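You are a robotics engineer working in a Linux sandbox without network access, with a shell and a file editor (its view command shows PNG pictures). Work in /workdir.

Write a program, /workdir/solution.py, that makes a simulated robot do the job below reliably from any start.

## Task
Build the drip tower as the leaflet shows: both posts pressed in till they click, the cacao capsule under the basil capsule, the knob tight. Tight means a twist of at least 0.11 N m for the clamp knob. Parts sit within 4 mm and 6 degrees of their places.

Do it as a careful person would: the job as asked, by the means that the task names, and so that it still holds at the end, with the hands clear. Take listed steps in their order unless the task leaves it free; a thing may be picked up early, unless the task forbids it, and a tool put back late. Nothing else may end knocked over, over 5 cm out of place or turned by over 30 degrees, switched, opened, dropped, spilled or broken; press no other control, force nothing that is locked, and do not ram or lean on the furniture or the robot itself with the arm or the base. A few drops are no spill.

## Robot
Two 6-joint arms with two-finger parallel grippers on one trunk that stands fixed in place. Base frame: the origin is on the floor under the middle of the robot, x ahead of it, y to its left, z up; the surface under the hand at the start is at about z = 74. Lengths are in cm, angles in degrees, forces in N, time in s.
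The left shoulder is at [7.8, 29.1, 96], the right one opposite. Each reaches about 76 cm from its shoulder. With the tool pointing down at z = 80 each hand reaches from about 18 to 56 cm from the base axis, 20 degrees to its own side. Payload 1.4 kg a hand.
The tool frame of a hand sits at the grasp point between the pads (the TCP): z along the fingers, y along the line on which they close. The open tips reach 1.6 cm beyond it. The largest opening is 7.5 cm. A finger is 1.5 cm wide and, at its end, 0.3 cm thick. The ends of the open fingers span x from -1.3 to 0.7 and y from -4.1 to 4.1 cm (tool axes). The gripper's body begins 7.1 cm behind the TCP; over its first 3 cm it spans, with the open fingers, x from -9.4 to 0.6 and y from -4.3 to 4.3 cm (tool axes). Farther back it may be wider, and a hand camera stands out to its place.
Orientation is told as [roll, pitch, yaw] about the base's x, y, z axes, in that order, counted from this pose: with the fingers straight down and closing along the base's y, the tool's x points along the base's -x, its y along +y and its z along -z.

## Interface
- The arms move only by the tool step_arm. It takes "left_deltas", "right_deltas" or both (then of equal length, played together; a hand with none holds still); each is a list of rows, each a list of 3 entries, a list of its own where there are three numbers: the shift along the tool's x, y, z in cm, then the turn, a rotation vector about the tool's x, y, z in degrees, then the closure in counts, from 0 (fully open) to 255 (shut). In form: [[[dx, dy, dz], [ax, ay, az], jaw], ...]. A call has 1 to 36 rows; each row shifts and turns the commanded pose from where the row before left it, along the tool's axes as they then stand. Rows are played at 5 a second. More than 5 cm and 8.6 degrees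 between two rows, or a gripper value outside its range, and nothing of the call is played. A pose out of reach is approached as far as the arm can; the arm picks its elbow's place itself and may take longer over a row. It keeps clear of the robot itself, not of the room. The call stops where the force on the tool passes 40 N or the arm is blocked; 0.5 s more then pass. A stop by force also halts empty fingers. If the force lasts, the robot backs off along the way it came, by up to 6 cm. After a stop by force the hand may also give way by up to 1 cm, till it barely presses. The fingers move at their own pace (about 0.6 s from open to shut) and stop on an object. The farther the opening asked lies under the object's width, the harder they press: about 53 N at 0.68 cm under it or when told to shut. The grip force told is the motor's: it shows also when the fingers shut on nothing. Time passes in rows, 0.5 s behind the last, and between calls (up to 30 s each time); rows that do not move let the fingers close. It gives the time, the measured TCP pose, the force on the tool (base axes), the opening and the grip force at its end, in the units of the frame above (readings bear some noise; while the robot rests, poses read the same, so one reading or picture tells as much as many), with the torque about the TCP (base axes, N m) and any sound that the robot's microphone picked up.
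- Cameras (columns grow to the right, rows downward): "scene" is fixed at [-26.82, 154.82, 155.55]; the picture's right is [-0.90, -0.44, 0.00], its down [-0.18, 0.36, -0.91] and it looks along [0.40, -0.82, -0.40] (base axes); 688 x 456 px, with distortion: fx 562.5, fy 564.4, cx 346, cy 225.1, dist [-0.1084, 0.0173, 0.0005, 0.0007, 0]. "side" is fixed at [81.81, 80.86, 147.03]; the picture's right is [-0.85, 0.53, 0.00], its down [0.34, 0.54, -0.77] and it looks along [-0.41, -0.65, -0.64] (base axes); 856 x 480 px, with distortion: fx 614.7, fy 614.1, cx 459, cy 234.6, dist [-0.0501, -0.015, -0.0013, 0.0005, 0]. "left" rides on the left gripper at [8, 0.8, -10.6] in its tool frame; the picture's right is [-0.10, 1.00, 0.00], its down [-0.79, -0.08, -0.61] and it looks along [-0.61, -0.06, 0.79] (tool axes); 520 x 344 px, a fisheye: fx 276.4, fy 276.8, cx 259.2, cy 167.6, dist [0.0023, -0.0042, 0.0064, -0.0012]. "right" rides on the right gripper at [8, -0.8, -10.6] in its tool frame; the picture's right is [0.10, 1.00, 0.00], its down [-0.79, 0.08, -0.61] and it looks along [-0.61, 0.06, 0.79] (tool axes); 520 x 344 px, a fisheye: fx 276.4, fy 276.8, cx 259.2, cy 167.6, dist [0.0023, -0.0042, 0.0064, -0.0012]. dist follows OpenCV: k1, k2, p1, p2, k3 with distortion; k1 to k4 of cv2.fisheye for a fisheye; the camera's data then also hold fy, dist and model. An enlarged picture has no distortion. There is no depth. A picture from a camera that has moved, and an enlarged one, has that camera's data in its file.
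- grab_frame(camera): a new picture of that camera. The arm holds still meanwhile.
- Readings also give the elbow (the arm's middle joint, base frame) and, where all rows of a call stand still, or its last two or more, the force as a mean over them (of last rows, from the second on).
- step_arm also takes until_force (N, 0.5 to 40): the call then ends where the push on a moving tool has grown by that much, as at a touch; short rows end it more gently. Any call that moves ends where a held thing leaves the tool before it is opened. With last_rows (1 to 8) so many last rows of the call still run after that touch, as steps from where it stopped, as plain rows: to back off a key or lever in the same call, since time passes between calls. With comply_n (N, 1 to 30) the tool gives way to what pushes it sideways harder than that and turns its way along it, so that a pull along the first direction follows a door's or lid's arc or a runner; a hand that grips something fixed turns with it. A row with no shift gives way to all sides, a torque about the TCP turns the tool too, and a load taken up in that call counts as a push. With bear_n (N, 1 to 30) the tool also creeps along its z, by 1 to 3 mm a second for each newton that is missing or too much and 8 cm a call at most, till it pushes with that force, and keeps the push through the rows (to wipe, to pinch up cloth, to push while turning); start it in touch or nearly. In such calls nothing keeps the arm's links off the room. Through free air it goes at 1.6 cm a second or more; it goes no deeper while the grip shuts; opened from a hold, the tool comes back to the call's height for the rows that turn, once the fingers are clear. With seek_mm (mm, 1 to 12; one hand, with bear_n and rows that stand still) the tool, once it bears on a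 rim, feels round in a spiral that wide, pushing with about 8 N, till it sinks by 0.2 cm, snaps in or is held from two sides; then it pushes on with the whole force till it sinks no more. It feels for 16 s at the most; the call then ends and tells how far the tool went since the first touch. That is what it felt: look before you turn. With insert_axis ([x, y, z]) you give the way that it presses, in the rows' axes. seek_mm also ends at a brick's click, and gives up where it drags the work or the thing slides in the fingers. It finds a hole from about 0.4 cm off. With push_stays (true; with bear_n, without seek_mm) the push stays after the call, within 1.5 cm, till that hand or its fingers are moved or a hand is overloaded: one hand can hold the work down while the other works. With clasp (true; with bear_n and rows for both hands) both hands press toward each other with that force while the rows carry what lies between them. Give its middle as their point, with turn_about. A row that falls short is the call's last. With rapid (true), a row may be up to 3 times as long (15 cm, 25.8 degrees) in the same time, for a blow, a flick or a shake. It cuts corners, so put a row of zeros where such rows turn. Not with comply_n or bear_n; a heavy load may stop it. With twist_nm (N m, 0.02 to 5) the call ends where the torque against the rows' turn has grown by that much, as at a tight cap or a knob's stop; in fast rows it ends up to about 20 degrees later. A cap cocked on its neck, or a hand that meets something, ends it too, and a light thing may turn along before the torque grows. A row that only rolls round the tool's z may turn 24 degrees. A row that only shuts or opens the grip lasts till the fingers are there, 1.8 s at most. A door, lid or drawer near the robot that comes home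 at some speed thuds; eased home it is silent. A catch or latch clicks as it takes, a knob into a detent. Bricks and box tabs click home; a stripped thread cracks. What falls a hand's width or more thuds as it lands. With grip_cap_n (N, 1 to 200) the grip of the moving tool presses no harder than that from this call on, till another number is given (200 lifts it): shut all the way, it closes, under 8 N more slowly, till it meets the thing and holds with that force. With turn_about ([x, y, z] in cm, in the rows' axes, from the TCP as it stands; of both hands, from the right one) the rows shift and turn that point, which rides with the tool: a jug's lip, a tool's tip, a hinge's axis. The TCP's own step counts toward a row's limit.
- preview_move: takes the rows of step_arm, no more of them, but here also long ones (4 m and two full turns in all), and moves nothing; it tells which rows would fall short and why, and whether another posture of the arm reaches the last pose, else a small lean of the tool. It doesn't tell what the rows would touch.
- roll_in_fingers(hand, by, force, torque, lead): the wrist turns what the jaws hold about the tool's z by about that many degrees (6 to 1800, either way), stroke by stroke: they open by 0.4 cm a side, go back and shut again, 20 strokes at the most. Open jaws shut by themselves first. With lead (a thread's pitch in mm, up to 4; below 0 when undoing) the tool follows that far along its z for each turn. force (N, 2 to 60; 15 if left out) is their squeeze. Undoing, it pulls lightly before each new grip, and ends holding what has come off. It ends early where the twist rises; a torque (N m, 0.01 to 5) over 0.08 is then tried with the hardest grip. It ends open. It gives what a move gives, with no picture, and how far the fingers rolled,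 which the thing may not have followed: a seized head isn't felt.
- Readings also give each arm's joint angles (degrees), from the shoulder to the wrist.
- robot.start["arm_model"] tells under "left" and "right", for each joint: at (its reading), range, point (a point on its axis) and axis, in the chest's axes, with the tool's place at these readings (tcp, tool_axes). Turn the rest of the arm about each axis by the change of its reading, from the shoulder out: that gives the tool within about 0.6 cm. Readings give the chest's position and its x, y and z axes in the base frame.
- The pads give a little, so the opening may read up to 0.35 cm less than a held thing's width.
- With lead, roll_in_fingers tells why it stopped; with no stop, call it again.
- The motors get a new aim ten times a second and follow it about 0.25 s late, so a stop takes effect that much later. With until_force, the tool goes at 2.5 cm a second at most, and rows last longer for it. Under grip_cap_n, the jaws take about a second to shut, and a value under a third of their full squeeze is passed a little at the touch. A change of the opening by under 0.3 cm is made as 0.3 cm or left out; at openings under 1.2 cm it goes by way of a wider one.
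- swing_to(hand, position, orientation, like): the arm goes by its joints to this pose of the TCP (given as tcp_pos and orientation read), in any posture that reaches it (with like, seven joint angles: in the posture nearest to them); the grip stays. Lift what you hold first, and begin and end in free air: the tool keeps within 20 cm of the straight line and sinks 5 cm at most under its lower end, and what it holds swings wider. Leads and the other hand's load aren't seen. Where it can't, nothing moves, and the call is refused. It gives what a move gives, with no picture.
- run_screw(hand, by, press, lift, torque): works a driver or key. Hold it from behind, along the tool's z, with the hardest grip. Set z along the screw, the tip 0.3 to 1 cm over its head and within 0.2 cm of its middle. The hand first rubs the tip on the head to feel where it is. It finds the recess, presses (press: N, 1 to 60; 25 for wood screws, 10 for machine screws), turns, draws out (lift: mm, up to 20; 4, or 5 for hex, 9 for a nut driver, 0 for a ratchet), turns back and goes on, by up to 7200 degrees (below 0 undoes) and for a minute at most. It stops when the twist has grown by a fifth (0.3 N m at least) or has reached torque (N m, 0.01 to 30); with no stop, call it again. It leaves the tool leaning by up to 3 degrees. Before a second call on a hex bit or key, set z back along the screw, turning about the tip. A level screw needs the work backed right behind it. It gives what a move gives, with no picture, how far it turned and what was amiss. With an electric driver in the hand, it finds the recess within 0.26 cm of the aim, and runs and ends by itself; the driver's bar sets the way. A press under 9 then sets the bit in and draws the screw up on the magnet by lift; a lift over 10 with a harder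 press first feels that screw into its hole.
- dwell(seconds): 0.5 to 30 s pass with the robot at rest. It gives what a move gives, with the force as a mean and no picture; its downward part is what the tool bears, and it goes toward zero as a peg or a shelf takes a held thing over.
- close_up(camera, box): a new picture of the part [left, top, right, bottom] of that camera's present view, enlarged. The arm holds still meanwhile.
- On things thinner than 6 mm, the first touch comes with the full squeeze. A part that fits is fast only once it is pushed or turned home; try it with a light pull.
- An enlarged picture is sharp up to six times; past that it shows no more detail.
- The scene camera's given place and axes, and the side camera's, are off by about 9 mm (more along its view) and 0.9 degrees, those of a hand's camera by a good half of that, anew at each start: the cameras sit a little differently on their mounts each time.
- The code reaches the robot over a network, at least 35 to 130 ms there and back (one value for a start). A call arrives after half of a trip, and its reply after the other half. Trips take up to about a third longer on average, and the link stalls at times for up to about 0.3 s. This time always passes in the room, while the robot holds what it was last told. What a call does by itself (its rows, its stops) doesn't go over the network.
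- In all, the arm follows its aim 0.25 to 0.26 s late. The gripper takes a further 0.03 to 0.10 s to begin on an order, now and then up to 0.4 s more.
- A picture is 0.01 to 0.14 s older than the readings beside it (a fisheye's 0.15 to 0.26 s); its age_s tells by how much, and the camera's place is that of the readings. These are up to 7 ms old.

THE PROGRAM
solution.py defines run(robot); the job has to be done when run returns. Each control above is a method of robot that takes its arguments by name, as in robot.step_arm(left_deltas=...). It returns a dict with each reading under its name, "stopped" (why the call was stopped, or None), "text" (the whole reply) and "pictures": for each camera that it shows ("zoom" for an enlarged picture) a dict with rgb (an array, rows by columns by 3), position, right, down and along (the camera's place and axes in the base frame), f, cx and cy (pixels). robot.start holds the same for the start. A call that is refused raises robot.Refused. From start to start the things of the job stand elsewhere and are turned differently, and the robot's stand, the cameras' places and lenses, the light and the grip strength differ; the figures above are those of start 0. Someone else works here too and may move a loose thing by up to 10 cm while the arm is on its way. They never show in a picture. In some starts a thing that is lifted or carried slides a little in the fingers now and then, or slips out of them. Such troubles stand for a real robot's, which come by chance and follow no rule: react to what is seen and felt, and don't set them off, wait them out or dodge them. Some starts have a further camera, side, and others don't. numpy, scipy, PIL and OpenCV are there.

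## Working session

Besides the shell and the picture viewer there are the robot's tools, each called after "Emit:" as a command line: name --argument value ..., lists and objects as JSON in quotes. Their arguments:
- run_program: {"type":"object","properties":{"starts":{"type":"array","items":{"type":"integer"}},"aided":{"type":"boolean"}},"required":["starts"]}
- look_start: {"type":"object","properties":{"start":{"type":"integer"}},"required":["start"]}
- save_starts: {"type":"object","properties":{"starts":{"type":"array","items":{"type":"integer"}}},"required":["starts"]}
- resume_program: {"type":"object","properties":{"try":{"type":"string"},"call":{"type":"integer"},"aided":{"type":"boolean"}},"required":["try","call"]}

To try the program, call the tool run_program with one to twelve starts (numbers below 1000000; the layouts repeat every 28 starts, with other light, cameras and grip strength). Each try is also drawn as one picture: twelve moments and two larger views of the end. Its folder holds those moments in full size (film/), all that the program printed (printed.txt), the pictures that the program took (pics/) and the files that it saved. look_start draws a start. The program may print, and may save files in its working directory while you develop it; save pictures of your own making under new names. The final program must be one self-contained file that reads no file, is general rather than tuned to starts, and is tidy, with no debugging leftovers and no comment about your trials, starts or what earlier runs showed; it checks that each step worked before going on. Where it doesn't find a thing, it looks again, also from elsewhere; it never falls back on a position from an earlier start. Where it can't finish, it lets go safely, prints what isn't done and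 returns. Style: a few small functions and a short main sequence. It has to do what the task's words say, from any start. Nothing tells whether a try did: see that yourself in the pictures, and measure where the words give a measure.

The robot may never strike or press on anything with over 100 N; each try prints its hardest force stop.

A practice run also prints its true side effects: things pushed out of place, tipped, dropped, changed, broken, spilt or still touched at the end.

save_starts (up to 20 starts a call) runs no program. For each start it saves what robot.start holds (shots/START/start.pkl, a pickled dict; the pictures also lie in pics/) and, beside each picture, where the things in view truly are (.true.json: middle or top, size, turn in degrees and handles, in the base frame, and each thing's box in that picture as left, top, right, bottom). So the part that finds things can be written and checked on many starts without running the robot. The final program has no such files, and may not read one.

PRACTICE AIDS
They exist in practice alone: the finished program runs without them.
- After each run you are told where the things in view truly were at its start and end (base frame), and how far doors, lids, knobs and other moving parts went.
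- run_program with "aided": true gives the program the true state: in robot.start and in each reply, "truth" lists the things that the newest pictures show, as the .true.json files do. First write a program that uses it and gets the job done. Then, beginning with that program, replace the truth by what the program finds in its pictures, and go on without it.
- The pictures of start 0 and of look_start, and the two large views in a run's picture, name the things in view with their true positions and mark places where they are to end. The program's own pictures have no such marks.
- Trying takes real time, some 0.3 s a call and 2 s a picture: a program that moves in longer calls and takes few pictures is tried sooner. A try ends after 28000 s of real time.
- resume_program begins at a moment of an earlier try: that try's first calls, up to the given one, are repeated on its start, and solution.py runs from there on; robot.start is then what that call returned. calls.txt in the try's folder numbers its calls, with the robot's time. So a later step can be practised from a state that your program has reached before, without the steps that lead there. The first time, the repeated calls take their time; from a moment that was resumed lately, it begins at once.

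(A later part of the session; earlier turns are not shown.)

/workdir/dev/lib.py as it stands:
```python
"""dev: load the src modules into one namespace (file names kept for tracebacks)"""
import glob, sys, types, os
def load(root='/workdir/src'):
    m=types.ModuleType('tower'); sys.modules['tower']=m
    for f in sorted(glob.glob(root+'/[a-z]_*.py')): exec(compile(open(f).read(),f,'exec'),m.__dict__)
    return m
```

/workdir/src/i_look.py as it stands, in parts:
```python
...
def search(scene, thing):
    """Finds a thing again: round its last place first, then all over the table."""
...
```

View /workdir/runs/025_start63/film.png

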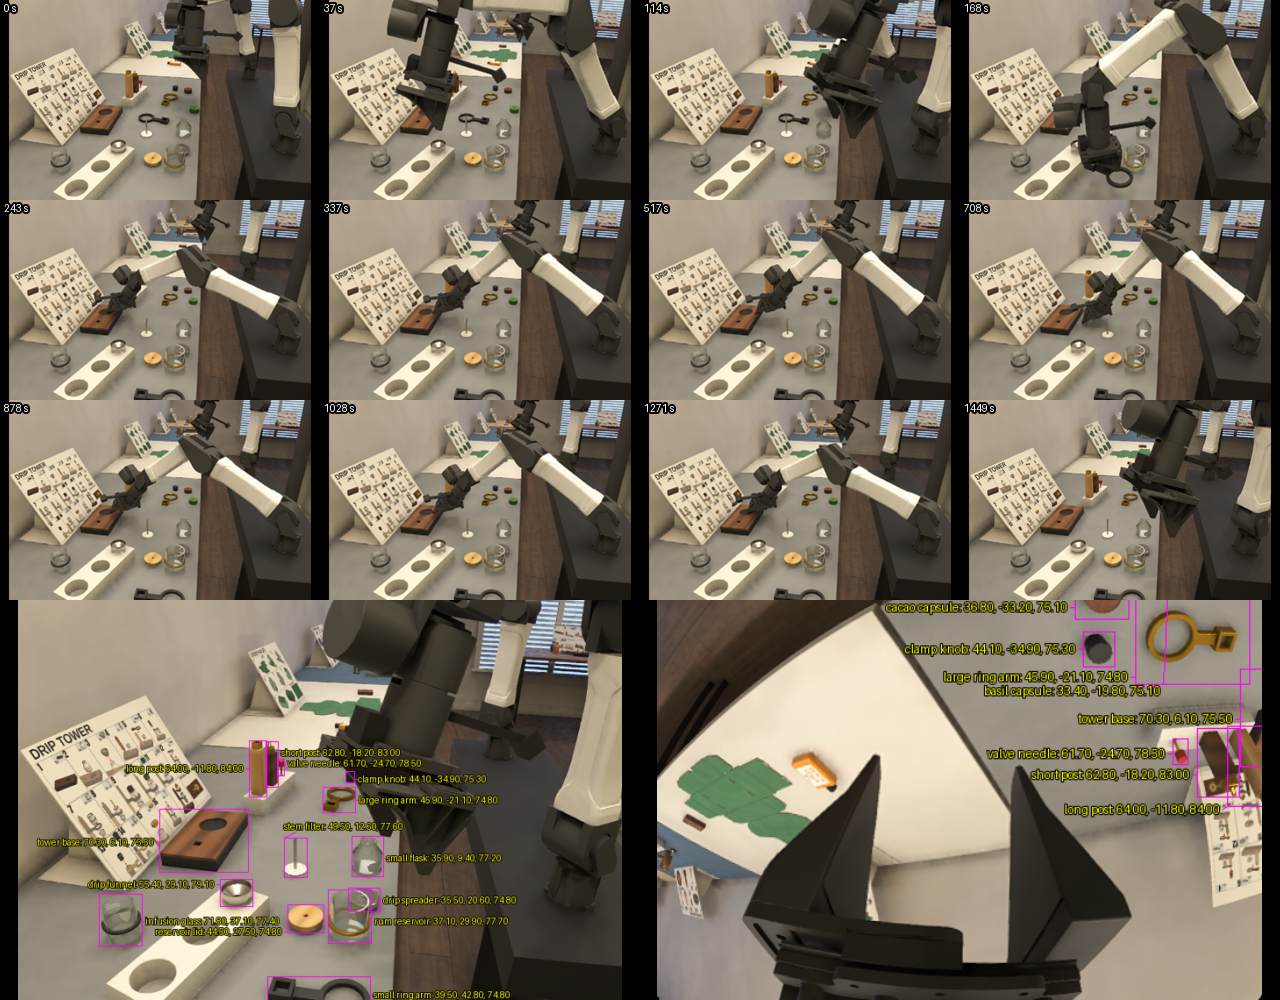

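```bash
cd /workdir/dev; export OMP_NUM_THREADS=1 OPENBLAS_NUM_THREADS=1; cat lay2.py dry.py off.py; python lay2.py 7 10; ls -t ../tmp | head -3; dev=1; grep -E "^ *[0-9]+ " ../runs/025_start63/log.txt | grep -B8 "106 N" | cut -c1-200
```

```text
"""top view of layouts with the present shapes"""
from dry import *
def top(sc,k=6,title=''):
    im=np.full((int(80*k),int(135*k),3),235,np.uint8); px=lambda X:np.c_[(72-X[:,1])*k,(92-X[:,0])*k].astype(np.int32)
    for x in range(20,91,10): cv2.line(im,*map(tuple,px(np.array([[x,72],[x,-63]])).tolist()),(215,215,215)); cv2.putText(im,str(x),tuple(px(np.array([[x,72]]))[0].tolist()),0,.35,(0,0,0))
    for y in range(-60,71,10): cv2.line(im,*map(tuple,px(np.array([[10,y],[92,y]])).tolist()),(215,215,215)); cv2.putText(im,str(y),tuple(px(np.array([[13,y]]))[0].tolist()),0,.35,(0,0,0))
    for y in(30,-30):
        for r in(48,67): cv2.circle(im,tuple(px(np.array([[6,y]]))[0].tolist()),int(r*k),(200,170,120))
    for t in sc.known():
        for s in t.shape.solids: cv2.polylines(im,[cv2.convexHull(px(apply(t.pose,s.vertices)))],True,(90,90,90))
        cv2.putText(im,t.name.split()[0 if t.name in(CACAO,BASIL,LONG_POST,SHORT_POST,SMALL_ARM,LARGE_ARM) else -1][:4],tuple((px(t.middle[None])[0]-[12,0]).tolist()),0,.35,(0,0,200))
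    cv2.circle(im,tuple(px(apply(sc[BASE].pose,np.array([[3.5,0,0]])))[0].tolist()),3*k,(0,90,200))
    cv2.putText(im,title,(40,20),0,.7,(0,0,255),2); return im
if __name__=='__main__': sheet([top(setup(int(n)),5,n) for n in sys.argv[1:]],2)
"""planning only: perfect robot, no vision"""
from off import *
import traceback,os
class Fake:
    Refused=KeyError
    def __init__(s,start): s.start=start; s.n=0
def setup(n):
    st=pickle.load(open(f'/workdir/shots/{n}/start.pkl','rb')); sc=Scene(); R=Fake(st); arms=[Arm(R,sc,k) for k in('left','right')]; tr=truth(n)
    for k,t in tr.items():
        T=tpose(t)
        if k==RESERVOIR and t['tilt']>5:
            near=min((x for x in tr if x!=k),key=lambda x:norm(np.subtract(tr[x]['centre'],t['centre']))); d=np.subtract(tr[near]['centre'],t['centre'])
            W=turn(Z,np.degrees(np.arctan2(d[1],d[0])) if t['tilt']<50 else float(os.environ.get('YAW',200)))@turn(Y,t['tilt']); T=shift(*(np.array(t['centre'])-apply(W,SHAPES[k].bounds[0]))[:2],74-apply(W,SHAPES[k].skin)[:,2].min())@W
        sc[k].put(T,np.zeros(6))
    d=np.subtract(tr[NEEDLE]['centre'],tr[LONG_POST]['centre'])
    sc[POST_RACK].put(shift(*tr[SHORT_POST]['centre'][:2],74)@turn(Z,np.degrees(np.arctan2(d[1],d[0]))),np.zeros(6))
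    sc[FUNNEL_RACK].put(shift(*tr[FUNNEL]['centre'][:2],74)@turn(Z,tr[FUNNEL]['yaw']),np.zeros(6))
    for a in arms: a.q=a.command=a.joints_for(a.home)
    return sc
def play(s,path,**k):
    s.robot.n+=1; s.command=path[-1]; s.q=path[-1]-s.bias; s.width=s.opening if s.opening>0 else s.want
    if k.get('twist_nm'): s.scene[KNOB].T=seat(s.scene,LEAFLET[11]); raise Stopped('torque')
Arm.rest=lambda s,t:None
Arm.play=play
SL=Arm.slide; Arm.slide=lambda s,T,step=1,load=0:(SL(s,T,step),setattr(s.scene,'clicked',s.scene.clicked or np.any(load)))
m.sight=lambda *a:None; m.look_from_both_sides=lambda *a:(True,True)
out=[]
m.shows_at_seat=lambda sc,st,P:(sc[st.name].put(seat(sc,st),np.zeros(6)),True)[1]
m.print=lambda *a:out[-1:]==['!!'+' '.join(a)] or out.append('!!'+' '.join(a))
PD=m.put_down

m.lower=lambda a,P,*x:(a.slide(P@inv(a.held.T)),0)[1]
def wrapf(name,f):
    g=getattr(m,name)
    def w(*a,**k): f(*a,**k); return g(*a,**k)
    setattr(m,name,w)
def ft(th,g):
    out.append(f"{th.name.split()[0 if th.name in(CACAO,BASIL,LONG_POST,SHORT_POST,SMALL_ARM,LARGE_ARM) else -1][:5]}:{g.arm.name[0]}{180-lean(g.T):.0f}({g.cost:.0f})")
wrapf('take',ft); wrapf('reach_for',lambda t,g:setattr(g.arm,'want',g.width)); wrapf('put_down',lambda a,P:out.append(f'>({P[0,3]:.0f},{P[1,3]:.0f})')); wrapf('drag',lambda a,b,h,w:(setattr(a,'want',2.8),out.append(f'drag:{a.name[0]}{180-lean(h):.0f}x{len(w)}')))
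wrapf('pull',lambda t,a,T,mv:(setattr(a,'want',0),out.append(f'PULL:{t.name.split()[-1]}:{a.name[0]}{180-lean(T):.0f}{mv[:2].round(1)}')))
m.search=lambda sc,t:setattr(t,'known',True)
if __name__=='__main__':
  for n in map(int,sys.argv[1:]):
    sc=setup(n); out.clear(); t=time.time()
    try:
        m.build(sc); m.withdraw(sc)
    except Trouble as e: out.append('FAIL '+str(e)+' @'+'/'.join(f.name for f in traceback.extract_tb(e.__traceback__)[3:]))
    print(n,f'{time.time()-t:.0f}s',*out,flush=True)
import sys,time,pickle,glob; sys.path.insert(0,'/workdir/dev')
import lib,rec,numpy as np,cv2,json
np.set_printoptions(precision=2,suppress=True,linewidth=200)
m=lib.load(); globals().update({k:v for k,v in m.__dict__.items() if not k.startswith('__')})
def truth(s):
    th={}
    for f in glob.glob(f'/workdir/shots/{s}/pics/*.true.json'):
        for t in json.load(open(f))['things']: th[t['name']]=t
    return th
def tpose(t):
    T=shift(*t['centre'][:2],t['foot_top_z'][0])@turn(Z,t['yaw'])
    return T@shift({SMALL_ARM:-5.2,LARGE_ARM:-5.35}.get(t['name'],0))
def load_views(run):
    log=rec.calls(run)
    class R:
        start=rec.unpack(log[0][2])
        def grab_frame(**k): return R.r
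        close_up=grab_frame
    sc=Scene(); arms={n:Arm(R,sc,n) for n in('left','right')}; whole=[]; enl=[]
    for k,a,r in log[1:]:
        if k=='step_arm':
            for x in sc.arms: x.read(r)
        else: R.r=rec.unpack(r); (whole if k=='grab_frame' else enl).append(arms[a['camera']].snap())
    return sc,whole,enl,{t['name']:t for t in R.start['truth']}
def overlay(sc,view,k=1,things=None,gam=.8):
    with view:
        p=view.picture; im=cv2.resize((255*(p.rgb[:,:,::-1]/255)**gam).astype(np.uint8),None,fx=k,fy=k,interpolation=cv2.INTER_CUBIC)
        for t in things or sc.known():
            T=inv(view.arm.camera)@t.pose; P,_=visible_edges(p,t.shape,T,sc.screens(view.arm,[t])+[(t.shape,T,-.03)])
            for x,y in p.pixels(apply(T,P)): cv2.circle(im,(int((x*k+(k-1)/2)*16),int((y*k+(k-1)/2)*16)),14,(255,0,255),-1,cv2.LINE_AA,4)
    return im
def sheet(ims,cols,path='/workdir/tmp/a.png'):
    h,w=max(i.shape[0] for i in ims),max(i.shape[1] for i in ims); ims=[cv2.copyMakeBorder(i,0,h-i.shape[0],0,w-i.shape[1],0) for i in ims]; ims+=[ims[0]*0]*(-len(ims)%cols)
    cv2.imwrite(path,np.vstack([np.hstack(ims[i:i+cols]) for i in range(0,len(ims),cols)]))
a.png
b.png
blk.pkl
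 732     push [-0.07 -0.45 -0.28  1.65 -0.32 -0.37] F [9.5, -3.9, -0.4] w 0.0 z 77.95 
 733     push [-0.09 -0.57 -0.33  1.74 -0.32 -0.23] F [6.7, -2.7, 1.8] w 0.0 z 78.00 
 734     push [-0.16 -0.63 -0.21  2.15 -0.28 -0.3 ] F [10.9, -4.5, 1.4] w 0.0 z 78.14 
 735     push [-0.17 -0.67 -0.18  1.96 -0.27 -0.3 ] F [9.4, -4.8, 1.3] w 0.0 z 78.19 
 736      !! Stopped stopped in row 2 (left hand): the arm was blocked (hand on something outside); the commanded pose is now the measured one
 737      !! Stopped stopped in row 10 (left hand): the arm was blocked (hand on something outside); the commanded pose is now the measured one
 738      !! Stopped stopped in row 12 (left hand): the arm was blocked (hand on something outside); the commanded pose is now the measured one
 739      !! Stopped stopped in row 12 (left hand): the arm was blocked (hand on something outside); the commanded pose is now the measured one
 740      !! Stopped stopped in row 12 (left hand): the force on the tool passed its limit at 106 N (the readings are from after the stop); the commanded pose is now the measured one
```

View /workdir/tmp/a.png

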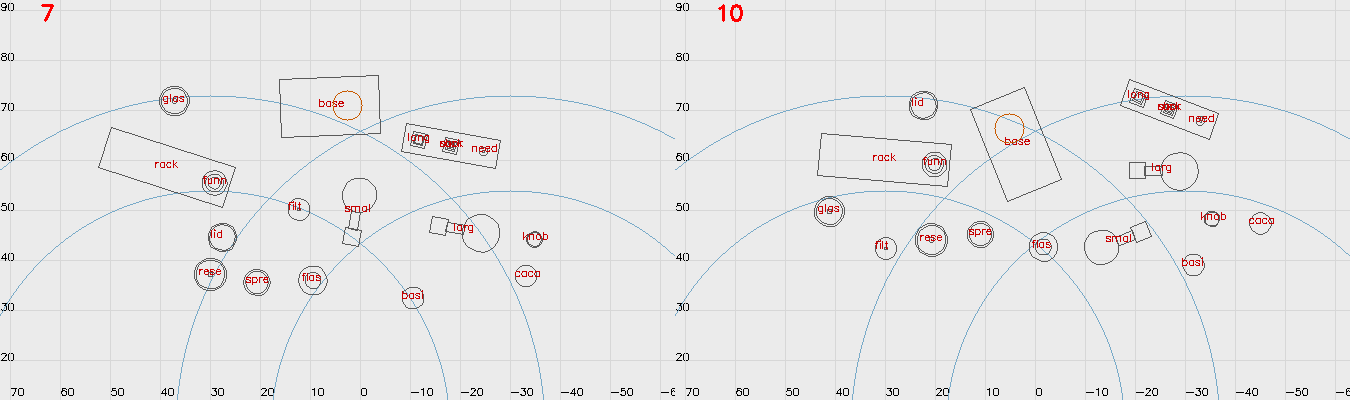

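```bash
cd /workdir/dev; export OMP_NUM_THREADS=1 OPENBLAS_NUM_THREADS=1; python dry.py 7 10; cat t23.py; python t23.py 025_start63 153 166; ls ../runs/025_start63 | head -20; ls ../runs/023_start38
```

```text
7 22s basil:r10(1) >(34,-20) small:l10(5) >(45,43) PULL:base:l40[-5.8  1.6] PULL:base:l30[-5.8  1.6] PULL:base:l25[-5.8  1.6] drag:l30x4 drag:r35x30 flask:l15(1) funne:l20(1) long:r45(3) small:l25(2) short:r35(3) glass:l45(3) filte:l30(2) cacao:r20(2) basil:r20(2) sprea:l25(2) large:r30(3) knob:r35(2) reser:l30(2) lid:l35(3) needl:r40(4)
10 20s flask:l15(1) >(34,16) PULL:base:l30[-6.  0.] drag:l40x4 PULL:base:l20[-5.8  1.6] small:r15(2) >(45,-23) drag:r40x26 drag:l15x14 flask:l15(1) funne:l25(1) long:r60(6) small:r20(2) short:r50(4) glass:l30(2) filte:l25(2) cacao:r25(2) basil:r20(2) sprea:l25(2) large:r30(6) knob:r35(2) reser:l30(2) lid:l50(8) needl:r45(4)
from off import *
log=rec.calls('../runs/'+sys.argv[1]); a,b=map(int,sys.argv[2:4])
for i in range(a,b+1):
    k,kw,r=log[i]
    if k!='step_arm': print(i,k); continue
    h='left' if 'left_deltas' in kw else 'right'; rows=kw[h+'_deltas']
    print(i,h[0],len(rows),'d',np.sum([x[0] for x in rows],0).round(1),np.sum([x[1] for x in rows],0).round(0),'t',r['t'],r[h+'_tcp_pos'],r[h+'_orientation'],'F',r[h+'_wrist_force'],'q',r[h+'_joint angles'],(r['stopped'] or '')[:40],[l for l in r['text'].split('\n') if not re.match(r'(t:|left|right|chest|stop)',l)] or '')
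153 l 6 d [-0.1  0.7  3.8] [-0. -0.  0.] t 195.5 [69.28, 4.09, 79.42] [40.7, 3.8, -124.3] F [-9.4, 4.1, 1.8] q [25.1, 74.1, 0.0, 43.3, 21.9, 86.9, -99.4]  
154 l 20 d [-0.7 -3.8  2.5] [ 5. -1. -1.] t 200.1 [69.29, 3.99, 77.77] [40.0, 4.0, -124.4] F [-8.9, 3.7, 4.5] q [25.3, 76.9, 0.0, 40.9, 22.1, 87.2, -99.6]  
155 l 1 d [-0.4 -0.7 -0.6] [-0. -0.  0.] t 200.9 [68.97, 4.18, 77.93] [41.8, 4.3, -124.3] F [10.7, -4.7, -0.7] q [25.3, 73.6, 0.0, 48.7, 15.8, 87.2, -99.6]  
156 l 2 d [-0.4 -1.6  0.2] [ 2. -1. -0.] t 201.9 [68.54, 4.08, 77.8] [41.6, 4.2, -124.3] F [6.1, -2.6, 1.9] q [25.5, 72.6, 0.0, 50.8, 14.9, 87.3, -99.4]  
157 l 2 d [-0.4 -1.4  0.1] [ 2. -1. -0.] t 203.1 [68.21, 4.15, 77.8] [41.6, 4.2, -124.2] F [10.2, -4.5, 2.2] q [25.6, 71.5, 0.0, 53.1, 13.6, 87.4, -99.2]  
158 l 2 d [-0.4 -1.5  0.2] [ 2. -1. -0.] t 204.1 [68.04, 4.2, 77.65] [42.1, 4.1, -124.2] F [8.8, -3.4, 2.3] q [25.6, 71.0, 0.0, 54.9, 12.0, 87.3, -99.1]  
159 l 2 d [-0.5 -1.8  0.4] [ 3. -1. -0.] t 205.6 [68.52, 4.21, 78.55] [44.1, 5.2, -123.7] F [-0.5, 0.0, -0.1] q [25.6, 70.2, 0.0, 56.0, 9.5, 88.0, -99.4] stopped in row 2 (left hand): the arm wa 
160 l 11 d [ -2.9 -11.4   2.6] [20. -6. -3.] t 208.9 [67.92, 4.5, 78.93] [43.2, 4.7, -123.8] F [-1.6, 1.3, -0.2] q [25.5, 68.1, 0.0, 58.6, 9.9, 87.7, -99.3] stopped in row 11 (left hand): the arm w 
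161 l 12 d [ -3.1 -12.8   3.8] [22. -6. -3.] t 212.4 [67.2, 4.75, 78.99] [41.8, 4.4, -123.5] F [-2.1, 0.9, 0.8] q [25.7, 66.8, 0.0, 60.2, 11.1, 88.1, -98.8] stopped in row 12 (left hand): the arm w 
162 l 12 d [ -3.1 -12.9   4. ] [21. -6. -3.] t 216.1 [66.36, 4.94, 78.95] [41.3, 4.4, -123.4] F [-2.0, 0.8, 0.4] q [25.9, 64.8, 0.0, 63.9, 9.8, 88.4, -98.5] stopped in row 12 (left hand): the arm w 
163 l 12 d [ -3.1 -12.8   3.9] [21. -6. -2.] t 219.6 [65.54, 5.12, 78.92] [41.4, 4.3, -123.5] F [-1.5, 1.3, 1.1] q [26.1, 62.8, 0.0, 68.2, 7.5, 88.4, -98.4] stopped in row 12 (left hand): the arm w 
164 l 12 d [ -3.  -12.8   3.7] [21. -6. -2.] t 223.1 [64.7, 5.25, 78.85] [41.5, 4.6, -123.7] F [-1.4, 0.2, -0.1] q [26.4, 61.0, 0.0, 72.1, 5.3, 88.6, -98.5] stopped in row 12 (left hand): the arm w 
165 l 12 d [ -3.  -12.8   3.5] [21. -6. -3.] t 226.6 [61.69, 6.1, 75.84] [34.9, 2.9, -124.2] F [0.4, -0.6, -0.4] q [26.9, 60.4, 0.0, 76.2, 8.3, 88.2, -97.7] stopped in row 12 (left hand): the arm w 
166 l 1 d [ 0. -0.  0.] [0. 0. 0.] t 227.4 [61.4, 6.15, 75.62] [34.1, 2.6, -124.4] F [0.0, 0.3, 0.4] q [26.8, 60.4, 0.0, 76.2, 9.2, 87.9, -97.7]  
calls.pkl
calls.txt
ck_120_135.0.pkl
ck_149_183.5.pkl
ck_171_233.0.pkl
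ck_193_272.4.pkl
ck_215_314.4.pkl
ck_236_350.6.pkl
ck_258_386.8.pkl
ck_280_429.2.pkl
ck_300_453.5.pkl
ck_320_487.6.pkl
ck_342_528.5.pkl
ck_362_553.2.pkl
ck_384_594.3.pkl
ck_406_633.7.pkl
ck_426_672.2.pkl
ck_448_713.3.pkl
ck_468_738.4.pkl
ck_490_779.8.pkl
calls.pkl
calls.txt
ck_121_136.2.pkl
ck_140_174.6.pkl
ck_158_204.3.pkl
ck_176_234.1.pkl
ck_195_263.6.pkl
ck_214_299.2.pkl
ck_232_326.6.pkl
ck_252_358.9.pkl
ck_271_394.4.pkl
ck_289_421.1.pkl
ck_307_448.9.pkl
ck_325_478.1.pkl
ck_343_504.9.pkl
ck_361_534.0.pkl
ck_379_561.4.pkl
ck_398_589.7.pkl
ck_417_620.8.pkl
ck_436_647.6.pkl
ck_454_674.3.pkl
ck_472_703.9.pkl
ck_491_732.4.pkl
ck_510_760.8.pkl
ck_531_801.3.pkl
ck_549_828.7.pkl
ck_567_856.4.pkl
ck_584_881.0.pkl
ck_602_910.5.pkl
ck_621_938.7.pkl
ck_641_972.1.pkl
ck_660_1000.4.pkl
ck_680_1031.4.pkl
ck_698_1060.8.pkl
ck_716_1093.2.pkl
ck_737_1136.7.pkl
ck_758_1174.8.pkl
ck_779_1218.2.pkl
ck_798_1252.2.pkl
ck_818_1288.0.pkl
ck_838_1326.2.pkl
ck_94_70.7.pkl
end.pkl
film
film.png
log.txt
looks.pkl
pics
printed.txt
solution.py
src
```

```bash
cd /workdir/dev; n=$(grep -m1 "advance cacao" ../runs/025_start24/log.txt | awk '{print $1}'); ./lg 025_start24 $n 700; echo ------; n=$(grep -m1 "advance basil" ../runs/025_start23/log.txt | awk '{print $1}'); ./lg 025_start23 $n $((n+130)) | grep -v -E "push|drop"
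```

```text
 508 advance stem filter
 508 advance cacao capsule
 508 take cacao capsule right tilt35 cost4.5
 512 look right caps:1.02/33
 515 look right caps:.00/9
 521 look right caps:.97/25
 521 held w 4.28 f 14.8 [-.15 -.01 .08 -.12 .41 -.25]
 521 insert right cacao capsule
 524 line_up right cacao capsule
 526 look left filt:.98/11 caps:.99/27 glas:.82/77 post:.90/36 arm:.92/36
 527 look right filt:.88/16 caps:.92/55 glas:.85/86 post:1.01/13 post:.95/43 arm:.85/71
 529 drop [-.02 .02 -.51] x 2 -> [.02 .03 -.06]
 531 look left filt:.97/11 caps:.91/27 glas:.80/66 post:.92/23 arm:.92/30
 532 look right filt:.92/14 caps:.96/53 glas:.84/76 post:1.00/11 post:.94/36 arm:.84/68
 537 lowered to .09 [.12 .02] 
 537 let_go right 4.28
 542 look left filt:.68/11 caps:.75/37 funn:.82/58 glas:.85/97 post:1.02/16 post:1.01/21 arm:.86/81
 543 look right filt:.86/18 caps:.70/48 funn:.95/20 glas:.91/82 post:1.01/19 post:.97/10 arm:.92/85
 543 seated cacao capsule True [.06 -.02 -.13] lean .8 yaw .1 z 87.77 
 544 advance cacao capsule
 544 advance basil capsule
 544 take basil capsule right tilt30 cost2.7
 548 look right caps:.92/61 rack:.83/17
 551 look right caps:.94/52 rack:.87/19
 557 look right caps:.94/43 rack:1.01/16
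 557 held w 4.25 f 14.7 [-.02 . .05 .15 .34 .01]
 557 insert right basil capsule
 560 line_up right basil capsule
 562 look left filt:.88/13 caps:.87/27 glas:.88/51 caps:.71/35 post:1.01/12
 563 look right filt:.91/20 caps:.95/50 glas:.80/80 caps:.71/46 post:.94/19 post:.91/42 arm:.88/75
 567 drop [.04 .07 -.4] x 4 -> [.03 -.07 -.09]
 569 look left filt:.91/13 caps:.77/28 glas:.88/41 caps:.77/15 post:.88/11
 570 look right filt:.88/20 caps:.97/50 glas:.80/74 caps:.68/47 post:.94/44 arm:.89/69
 574 drop [.07 -.13 -.12] x 4 -> [-.04 -.03 -.12]
 576 look left filt:.88/13 caps:.80/27 glas:.85/40 caps:.76/12
 577 look right filt:.94/20 caps:.95/50 glas:.77/74 caps:.66/46 post:.93/44 arm:.89/70
 582 lowered to .01 [.07 -.05] 
 582 let_go right 4.28
 587 look left filt:.84/13 caps:.92/45 funn:.95/15 glas:.87/95 caps:.23/18 post:.97/12 arm:.88/75
 588 look right filt:.61/17 caps:.73/62 funn:.97/26 glas:.87/76 caps:.40/23 post:.96/25 post:.95/20 arm:.87/97
 588 seated basil capsule True [.05 -.08 -.49] lean .6 yaw .0 z 89.95 
 589 advance basil capsule
 589 take basil capsule left tilt25 cost4.2
 593 look left caps:.80/63 funn:.99/12 glas:.91/84 filt:.61/17 caps:.55/16 post:.81/10 arm:.89/73
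 596 look left caps:.68/60 funn:.98/12 glas:.91/86 filt:.61/17 caps:.50/18 post:.95/10 arm:.88/75
 599 !! Lost the basil capsule is not where it was
 599 clear_hands
 600 let_go left 5.13
 604 advance basil capsule
 605 look left filt:.55/13 caps:.78/62 funn:.84/30 glas:.88/85 caps:.52/16 post:.90/22 arm:.90/85
 606 look right filt:.00/0 caps:.00/0
 606 seated basil capsule True [.05 -.1 -.44] lean .5 yaw .0 z 90.00 
 607 advance basil capsule
 607 take basil capsule left tilt25 cost4.6
 610 look left caps:.83/62 funn:.86/14 glas:.90/89 filt:.64/16 caps:.62/11 arm:.90/60
 613 look left caps:.73/57 funn:.99/14 glas:.92/91 filt:.58/17 caps:.60/13 arm:.85/60
 616 !! Lost the basil capsule is not where it was
 616 clear_hands
 617 let_go left 5.07
 621 advance basil capsule
 622 look left filt:.59/13 caps:.79/62 base:1.00/15 funn:.90/31 glas:.87/87 caps:.71/10 arm:.88/73
 623 look right filt:.00/0 caps:.00/0
 623 seated basil capsule True [.05 -.07 -.45] lean .8 yaw -.1 z 90.00 
 624 advance basil capsule
 624 take basil capsule left tilt25 cost4.6
 627 look left caps:.83/63 funn:.98/11 glas:.85/83 filt:.54/17 caps:.32/19 post:.98/23 arm:.91/84
 630 look left caps:.73/59 funn:.94/11 glas:.84/84 filt:.55/17 caps:.43/18 post:.97/24 arm:.88/72
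 633 !! Lost the basil capsule is not where it was
 633 clear_hands
 634 let_go left 5.17
 638 advance basil capsule
 639 look left filt:.76/15 caps:.82/63 base:.94/16 funn:.90/30 glas:.90/83 caps:.58/18 post:.99/24 post:.94/12 arm:.86/89
 640 look right filt:.00/0 caps:.00/0
 640 seated basil capsule True [.1 -.11 -.45] lean .4 yaw -.1 z 89.99 
 641 advance basil capsule
 641 take basil capsule left tilt25 cost4.9
 644 look left caps:.80/61 base:.95/12 funn:.85/12 glas:.86/81 filt:.63/17 caps:.49/19 arm:.89/69
 647 look left caps:.67/63 base:.97/12 funn:.90/11 glas:.84/80 filt:.60/17 caps:.54/20 post:1.00/11 arm:.87/59
 650 !! Lost the basil capsule is not where it was
 650 clear_hands
 651 let_go left 5.07
 655 advance basil capsule
 656 look left filt:.53/13 caps:.73/61 base:.92/17 funn:.89/29 glas:.84/81 caps:.56/19 post:.94/21 arm:.87/67
 657 look right filt:.00/0 caps:.00/0
 657 seated basil capsule True [.12 -.1 -.42] lean .3 yaw .2 z 90.01 
 658 advance basil capsule
 658 take basil capsule right tilt25 cost5.0
 662 look right caps:.77/63 funn:.87/10 glas:.89/80 filt:.63/16 caps:.54/23 post:.84/24 arm:.88/83
 665 look right caps:.70/60 glas:.84/81 filt:.51/18 caps:.55/23 post:.78/19 arm:.82/69
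 668 !! Lost the basil capsule is not where it was
 668 clear_hands
 670 let_go right 5.13
 673 advance basil capsule
 675 look left filt:.00/0 caps:.00/0
 676 look right filt:.62/14 caps:.78/62 base:.92/25 funn:.91/30 glas:.89/82 caps:.61/21 post:.86/24 post:.89/20 arm:.90/86
 676 seated basil capsule True [.13 -.04 -.43] lean .3 yaw .5 z 90.00 
 677 advance basil capsule
 677 take basil capsule right tilt25 cost5.5
 680 look right caps:.79/59 funn:.91/10 glas:.89/94 filt:.64/16 caps:.56/24 arm:.87/76
 683 look right caps:.75/57 glas:.89/80 filt:.54/18 caps:.64/24 post:.92/12 arm:.89/77
 686 !! Lost the basil capsule is not where it was
 686 clear_hands
 688 let_go right 5.13
 691 advance basil capsule
 693 look left filt:.00/0 caps:.00/0
 694 look right filt:.75/14 caps:.77/62 funn:.84/33 glas:.85/80 caps:.57/24 post:.93/25 arm:.83/91
 694 seated basil capsule True [.11 -.03 -.45] lean .3 yaw .0 z 90.00 
 695 advance basil capsule
 695 take basil capsule right tilt25 cost5.0
 698 look right caps:.80/63 funn:.95/11 glas:.84/83 filt:.68/16 caps:.54/24 arm:.85/65
------
 582 advance cacao capsule
 582 advance basil capsule
 582 take basil capsule right tilt25 cost2.4
 586 look right caps:.91/69
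 589 look right caps:.89/68
 595 look right caps:.94/52
 595 held w 4.25 f 13.4 [-.09 .04 -.01 -.16 .71 .24]
 595 insert right basil capsule
 598 line_up right basil capsule
 600 look left filt:.74/15 caps:.93/27 glas:.81/50 caps:.56/28
 601 look right filt:.69/16 caps:.98/52 glas:.84/75 caps:.71/41 post:.95/22 arm:.82/71
 604 look left filt:.69/15 caps:.77/27 glas:.83/38
 605 look right filt:.81/16 caps:.98/54 glas:.82/75 caps:.64/42 post:.99/24 arm:.85/72
 613 wiggle -> z 97.13 [35.34 -5.22 94.57]
 615 wiggle -> z 97.12 [35.35 -5.26 94.55]
 617 wiggle -> z 97.06 [35.29 -5.18 94.5]
 617 lowered to 1.62 [.1 .1] 
 618 line_up right basil capsule
 620 look left filt:.66/15 caps:.88/27 glas:.81/38
 621 look right filt:.78/18 caps:.95/55 glas:.80/77 caps:.69/41 post:.96/28 arm:.86/81
 625 look left filt:.60/15 caps:.85/27 glas:.82/38
 626 look right filt:.74/16 caps:.97/54 glas:.82/75 caps:.61/42 post:.94/26 arm:.84/73
 629 look left filt:.61/15 caps:.80/27 glas:.81/39
 630 look right filt:.82/16 caps:.95/53 glas:.80/75 caps:.66/42 post:.94/27 arm:.85/73
 636 wiggle -> z 97.12 [35.33 -5.14 94.57]
 638 wiggle -> z 97.10 [35.39 -5.16 94.55]
 640 wiggle -> z 97.09 [35.36 -5.06 94.54]
 640 lowered to 1.69 [.14 .17] 
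 641 line_up right basil capsule
 643 look left filt:.60/15 caps:.90/27 glas:.80/39
 644 look right filt:.80/18 caps:.97/55 glas:.82/76 caps:.62/41 post:.91/27 arm:.64/83
 647 look left filt:.56/15 caps:.86/27 glas:.77/40
 648 look right filt:.68/16 caps:.97/54 glas:.79/75 caps:.59/41 post:.95/25 arm:.70/72
 653 look left filt:.56/15 caps:.78/27 glas:.78/40
 654 look right filt:.76/16 caps:.98/54 glas:.80/76 caps:.57/41 post:.96/26 arm:.69/72
 659 look left filt:.59/15 caps:.80/27 glas:.79/40
 660 look right filt:.75/16 caps:.98/54 glas:.80/77 caps:.59/42 post:.96/26 arm:.69/72
 667 wiggle -> z 97.13 [35.29 -4.98 94.57]
 669 wiggle -> z 97.11 [35.32 -4.96 94.55]
 671 wiggle -> z 97.09 [35.35 -5.03 94.53]
 671 lowered to 1.69 [.04 .05] 
 672 line_up right basil capsule
 674 look left filt:.46/15 caps:.85/28 glas:.76/42
 675 look right filt:.76/18 caps:.97/55 glas:.78/79 caps:.67/41 post:.87/27 arm:.62/80
 681 look left filt:.46/15 caps:.82/27 glas:.81/42
 682 look right filt:.75/16 caps:.97/54 glas:.78/78 caps:.63/42 post:.88/27 arm:.62/74
 686 look left filt:.47/15 caps:.88/27 glas:.80/41
 687 look right filt:.76/16 caps:.96/55 glas:.79/78 caps:.60/41 post:.93/26 arm:.61/76
 690 look left filt:.46/15 caps:.78/27 glas:.81/41
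 691 look right filt:.77/16 caps:.97/55 glas:.80/77 caps:.64/41 post:.95/27 arm:.66/72
 694 look left filt:.46/15 caps:.88/27 glas:.83/41
 695 look right filt:.74/16 caps:.96/55 glas:.79/79 caps:.64/41 post:.95/26 arm:.64/74
 703 wiggle -> z 97.15 [35.16 -5.02 94.59]
 705 wiggle -> z 97.10 [35.17 -5.02 94.55]
 707 wiggle -> z 97.09 [35.19 -5.03 94.53]
 707 lowered to 1.70 [-.13 -.06] 
 708 !! Trouble the basil capsule does not go in
 708 clear_hands
 710 put_back right
```

```bash
cd /workdir/dev; export OMP_NUM_THREADS=1 OPENBLAS_NUM_THREADS=1; cat view.py; python view.py 025_start23 604 605 694 695; n=$(grep -m1 "advance stem" ../runs/025_start23/log.txt | awk '{print $1}'); ./lg 025_start23 $n 582 | grep -v -E "push|drop"
```

```text
"""dev: view.py run call.. : overlays the present shapes on the looks at those calls (RAW=1: no overlay; FIT=name: refit first; K scale; C columns)"""
import os,sys,glob,cv2,pickle,numpy as np
import harness as H, lib, rec
def folder(run): return sorted(glob.glob('/workdir/runs/'+run+'*'))[0]
def replay(run,extra=None,src=None,log='/dev/null',looks='/dev/null',at=0,hook=None):
    run=folder(run); m=lib.load(src or run+'/src'); R=rec.Replay(run); S=dict(depth=0,n0=0,t=0,looks=looks)
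    if R.start['t']: sc=H.begin(m,R,S)
    if at or not R.start['t']:
        n,f=[c for c in sorted((int(os.path.basename(f).split('_')[1]),f) for f in glob.glob(run+'/ck_*')) if c[0]<=at or not at][-1 if at else 0]
        R.n=n-S['n0']; R.last=R.log[R.n][2]; sc=H.restore(m,f,R)
    H.instrument(m,R,S,open(log,'w'),False)
    if hook: hook(m,sc,lambda:R.n+S['n0'])
    try: exec(open('/workdir/dev/'+extra).read(),{**m.__dict__,'sc':sc,'robot':R,'m':m}) if extra else m.build(sc)
    except (rec.End,m.Trouble) as e: print('replay:',repr(e))
    return m,sc
def looks(m,run,want=None):
    run=folder(run); f=open(run+'/looks.pkl','rb'); L=rec.calls(run); out={}
    while True:
        try: d=pickle.load(f)
        except EOFError: return out
        if (want is None or want(d)) and L[d['i']][2].get('pictures'):
            d['picture']=m.as_picture(next(iter(rec.unpack(L[d['i']][2])['pictures'].values()))); out[d['n']]=d
def screens(m,d,but):
    s=[(m.SHAPES[n],T,.04) for n,T in d['poses'].items() if n!=but]
    for own,w,T,F in d['arms']: s+=[(m.gripper_shape(round(w,1)),T,.12)]+([] if own else [(m.CAMERA_BOOM,T,.12)]+[(a,b,.12) for a,b in zip(m.LIMBS,F)])
    return s
def draw(m,d,k=1,only=None,raw=False,shape=None):
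    p=d['picture']; im=cv2.resize((255*(p.rgb[:,:,::-1]/255)**.8).astype(np.uint8),None,fx=k,fy=k,interpolation=cv2.INTER_CUBIC)
    for n,T in () if raw else d['poses'].items():
        if only and n!=only: continue
        sh=shape or m.SHAPES[n]; P,_=m.visible_edges(p,sh,T,screens(m,d,n)+[(sh,T,-.03)])
        for x,y in p.pixels(m.apply(T,P)): cv2.circle(im,(int((x*k+(k-1)/2)*16),int((y*k+(k-1)/2)*16)),18,(255,0,255),-1,cv2.LINE_AA,4)
    cv2.putText(im,str(d['n']),(3,14),0,.5,(255,0,0)); return im
def sheet(ims,cols,path='/workdir/tmp/a.png'):
    h,w=max(i.shape[0] for i in ims),max(i.shape[1] for i in ims); ims=[cv2.copyMakeBorder(i,0,h-i.shape[0],0,w-i.shape[1],0) for i in ims]; ims+=[ims[0]*0]*(-len(ims)%cols)
    cv2.imwrite(path,np.vstack([np.hstack(ims[i:i+cols]) for i in range(0,len(ims),cols)]))
if __name__=='__main__':
    m=lib.load(); want=list(map(int,sys.argv[2:])); D=looks(m,sys.argv[1],lambda d:d['n'] in want)
    sheet([draw(m,D[n],float(os.environ.get('K',1)),raw=os.environ.get('RAW')) for n in want if n in D],min(len(D),int(os.environ.get('C',3))))
 496 advance infusion glass
 496 advance stem filter
 496 take stem filter right tilt25 cost2.0
 500 look right filt:.92/67
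 503 look right filt:.88/67
 510 look right filt:.92/59
 510 held w .51 f 23.0 [-.22 -.11 .13 -.12 .46 -.1]
 510 insert right stem filter
 513 line_up right stem filter
 515 look left glas:.91/71 filt:.93/51 arm:.86/59
 516 look right glas:.84/67 filt:.86/55 base:.99/25 post:.88/20 post:.96/40 arm:.85/84
 521 look left glas:.90/79 filt:.91/51 arm:.87/59
 522 look right glas:.85/74 filt:.84/57 base:.99/17 post:.93/24 post:.98/43 arm:.83/84
 538 lowered to -.03 [. -.08] 
 538 let_go right .50
 543 look left glas:.83/100 filt:.00/9 funn:.86/17 arm:.87/72
 544 look right glas:.79/81 filt:.87/21 base:.87/23 funn:.69/38 post:.89/24 post:.95/12 arm:.88/92
 544 seated stem filter True [.15 .19 .1] lean .3 yaw 179.8 z 87.45 
 545 advance stem filter
 545 advance cacao capsule
 545 take cacao capsule right tilt25 cost2.2
 549 look right caps:.90/68
 552 look right caps:.93/68
 558 look right caps:.90/51
 558 held w 4.28 f 14.1 [.06 .02 .24 -.19 -.14 .1]
 558 insert right cacao capsule
 561 line_up right cacao capsule
 563 look left filt:.97/11 caps:1.01/26 glas:.87/55 post:.96/23 arm:.99/15
 564 look right filt:.94/18 caps:.95/51 glas:.89/69 post:1.02/25 arm:.82/86
 567 look left filt:.95/11 caps:1.01/26 glas:.85/55 post:.92/20 arm:.97/15
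 568 look right filt:.88/16 caps:.93/50 glas:.89/72 post:.96/28 arm:.83/85
 575 lowered to .01 [.02 -.03] 
 575 let_go right 4.28
 580 look left filt:.62/11 caps:.75/40 funn:.86/21 glas:.86/104 post:1.02/13 arm:.89/80
 581 look right filt:.92/23 caps:.78/46 base:.86/16 flas:.84/25 funn:.80/39 glas:.87/84 post:.99/23 arm:.92/94
 581 seated cacao capsule True [-.08 -.09 -.11] lean .8 yaw .0 z 87.79 
 582 advance cacao capsule
 582 advance basil capsule
 582 take basil capsule right tilt25 cost2.4
```

View /workdir/tmp/a.png

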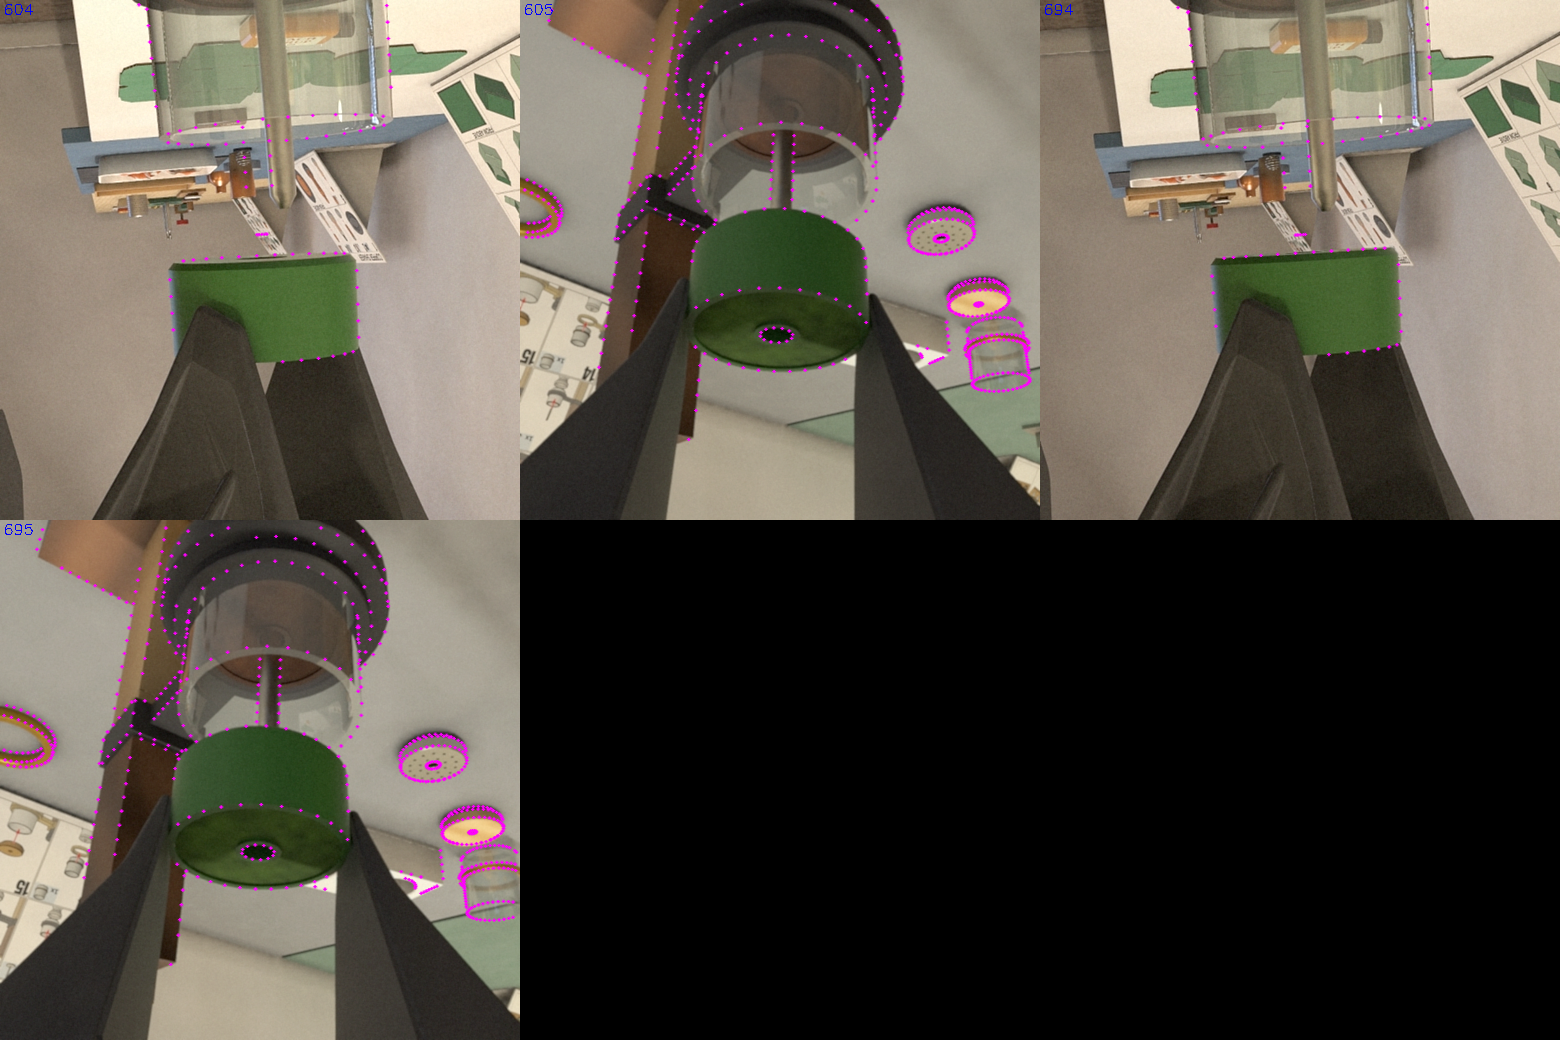

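```bash
cd /workdir/dev; cat > t30.py <<'E'
"""seat offsets as estimated, by part"""
import re,glob,sys,numpy as np,collections
np.set_printoptions(precision=2,suppress=True,linewidth=200)
D=collections.defaultdict(list)
for f in sum((glob.glob(f'../runs/{r}*/log.txt') for r in sys.argv[1:]),[]):
    last={}
    for l in open(f):
        g=re.search(r'seated (.*?) (True|None) \[(.*?)\] lean (\S+) yaw (\S+) z (\S+)',l)
        if g: last[g[1]]=[*map(float,g[3].split()),float(g[4]),(float(g[5])+45)%90-45]
    for k,v in last.items(): D[k].append(v)
for k,v in D.items(): v=np.array(v); print(f'{k:16}',len(v),'med',np.median(v,0),'mad',1.48*np.median(abs(v-np.median(v,0)),0),'max',abs(v[:,:4]).max(0))
E
python t30.py 022 023 025; n=$(grep -m1 "advance infusion" ../runs/025_start20/log.txt | awk '{print $1}'); ./lg 025_start20 90 200 | grep -v -E "push|drop"; echo; ./lg 025_start20 $n $((n+150)) | grep -v -E "push|drop"
```

```text
small flask      19 med [ -0.05  -0.01   0.02   0.2  -15.1 ] mad [ 0.06  0.07  0.03  0.15 22.64] max [0.15 0.14 0.13 0.6 ]
drip funnel      19 med [-0.05  0.03 -0.01  0.5  29.6 ] mad [ 0.04  0.06  0.03  0.15 22.05] max [0.13 0.16 0.08 0.9 ]
long post        19 med [ 0.    0.01 -0.04  0.3   0.1 ] mad [0.04 0.01 0.03 0.15 0.59] max [0.19 0.03 0.1  0.7 ]
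small ring arm   19 med [-0.01 -0.05  0.07  1.5   0.1 ] mad [0.01 0.03 0.01 0.15 0.15] max [0.04 0.07 0.14 1.7 ]
short post       19 med [-0.05  0.    0.07  0.7   0.2 ] mad [0.03 0.01 0.04 0.44 0.74] max [0.09 0.06 0.22 2.6 ]
infusion glass   18 med [-0.04 -0.01  0.03  0.3  29.65] mad [ 0.04  0.06  0.01  0.15 21.98] max [0.09 0.14 0.05 0.7 ]
stem filter      18 med [-0.06  0.05  0.04  0.45 14.6 ] mad [ 0.07  0.1   0.01  0.22 32.78] max [0.2  0.31 0.35 0.8 ]
cacao capsule    18 med [ 0.07 -0.01 -0.1   0.7   0.  ] mad [0.09 0.1  0.03 0.44 0.15] max [0.18 0.13 0.3  3.1 ]
basil capsule    18 med [ 0.03  0.01 -0.1   0.55  0.  ] mad [0.09 0.06 0.01 0.37 0.15] max [0.22 0.33 0.56 1.8 ]
drip spreader    15 med [-0.03  0.03 -0.01  0.4  -0.3 ] mad [ 0.04  0.06  0.01  0.3  22.5 ] max [0.1  0.1  0.07 5.2 ]
large ring arm   15 med [-0.01  0.01  0.06  1.7   0.  ] mad [0.01 0.01 0.01 0.15 0.15] max [0.17 0.03 0.11 2.9 ]
clamp knob       15 med [  0.     0.     0.02   2.2  -15.1 ] mad [ 0.01  0.01  0.03  1.78 43.36] max [0.05 0.02 0.04 3.4 ]
rum reservoir    15 med [-0.02 -0.04  0.03  0.3  -0.1 ] mad [ 0.06  0.04  0.    0.15 22.05] max [0.12 0.2  0.09 1.2 ]
reservoir lid    15 med [ -0.04   0.     0.     0.2  -14.6 ] mad [ 0.03  0.03  0.01  0.15 21.46] max [0.07 0.08 0.07 1.3 ]
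valve needle     15 med [-0.08 -0.07 -0.01  0.7  15.5 ] mad [ 0.06  0.06  0.01  0.15 22.5 ] max [0.15 0.18 0.07 1.  ]
 94 missing ['rum reservoir'] leaning []
 94 survey_all
 156 missing [] leaning [('rum reservoir', 88)]
 156 advance small flask
 156 set_aside small ring arm
 156 take small ring arm right tilt20 cost1.4
 159 look right arm:.89/149 flas:.81/101
 162 look right arm:.83/156 flas:.74/84
 169 look right arm:.77/117 flas:.74/88
 169 held w 1.69 f 53.9 [.15 -.04 .09 -.14 .15 .07]
 169 put_down right
 172 look right arm:.79/119 caps:.93/40
 177 lowered to -.12 [.04 .] 
 177 let_go right 1.69
 182 look right arm:.85/174 caps:.92/23
 183 advance small flask
 183 set_aside small flask
 183 take small flask left tilt20 cost1.0
 187 look left flas:.95/102 arm:.89/48
 190 look left flas:.86/100 arm:.90/32
 197 look left flas:.87/91
 197 held w 5.7 f 22.1 [.05 .05 .09 -.06 -.26 -.07]
 197 put_down left
 198 !! Stopped stopped in row 7 (left hand): the held thing left the tool; the commanded pose is now the measured one
 198 clear_hands
 199 let_go left .00

 589 advance infusion glass
 589 take infusion glass left tilt35 cost1.9
 593 look left glas:.89/113 rack:.99/16
 596 look left glas:.90/113 rack:.99/17
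 603 look left glas:.89/96 rack:.99/18
 603 held w 5.14 f 21.3 [-.02 -.04 . -.59 .22 .]
 603 insert left infusion glass
 604 !! Stopped stopped in row 6 (left hand): the held thing left the tool; the commanded pose is now the measured one
 604 clear_hands
 605 let_go left .00
 609 advance infusion glass
 609 search infusion glass
 621 missing ['infusion glass'] leaning [('rum reservoir', 88), ('small ring arm', 4)]
 621 survey_all
 684 missing ['infusion glass'] leaning [('rum reservoir', 88), ('small ring arm', 4)]
 684 !! Trouble the infusion glass cannot be found
 684 clear_hands
 686 advance infusion glass
 686 search infusion glass
 698 missing ['infusion glass'] leaning [('rum reservoir', 88), ('small ring arm', 4)]
 698 survey_all
```

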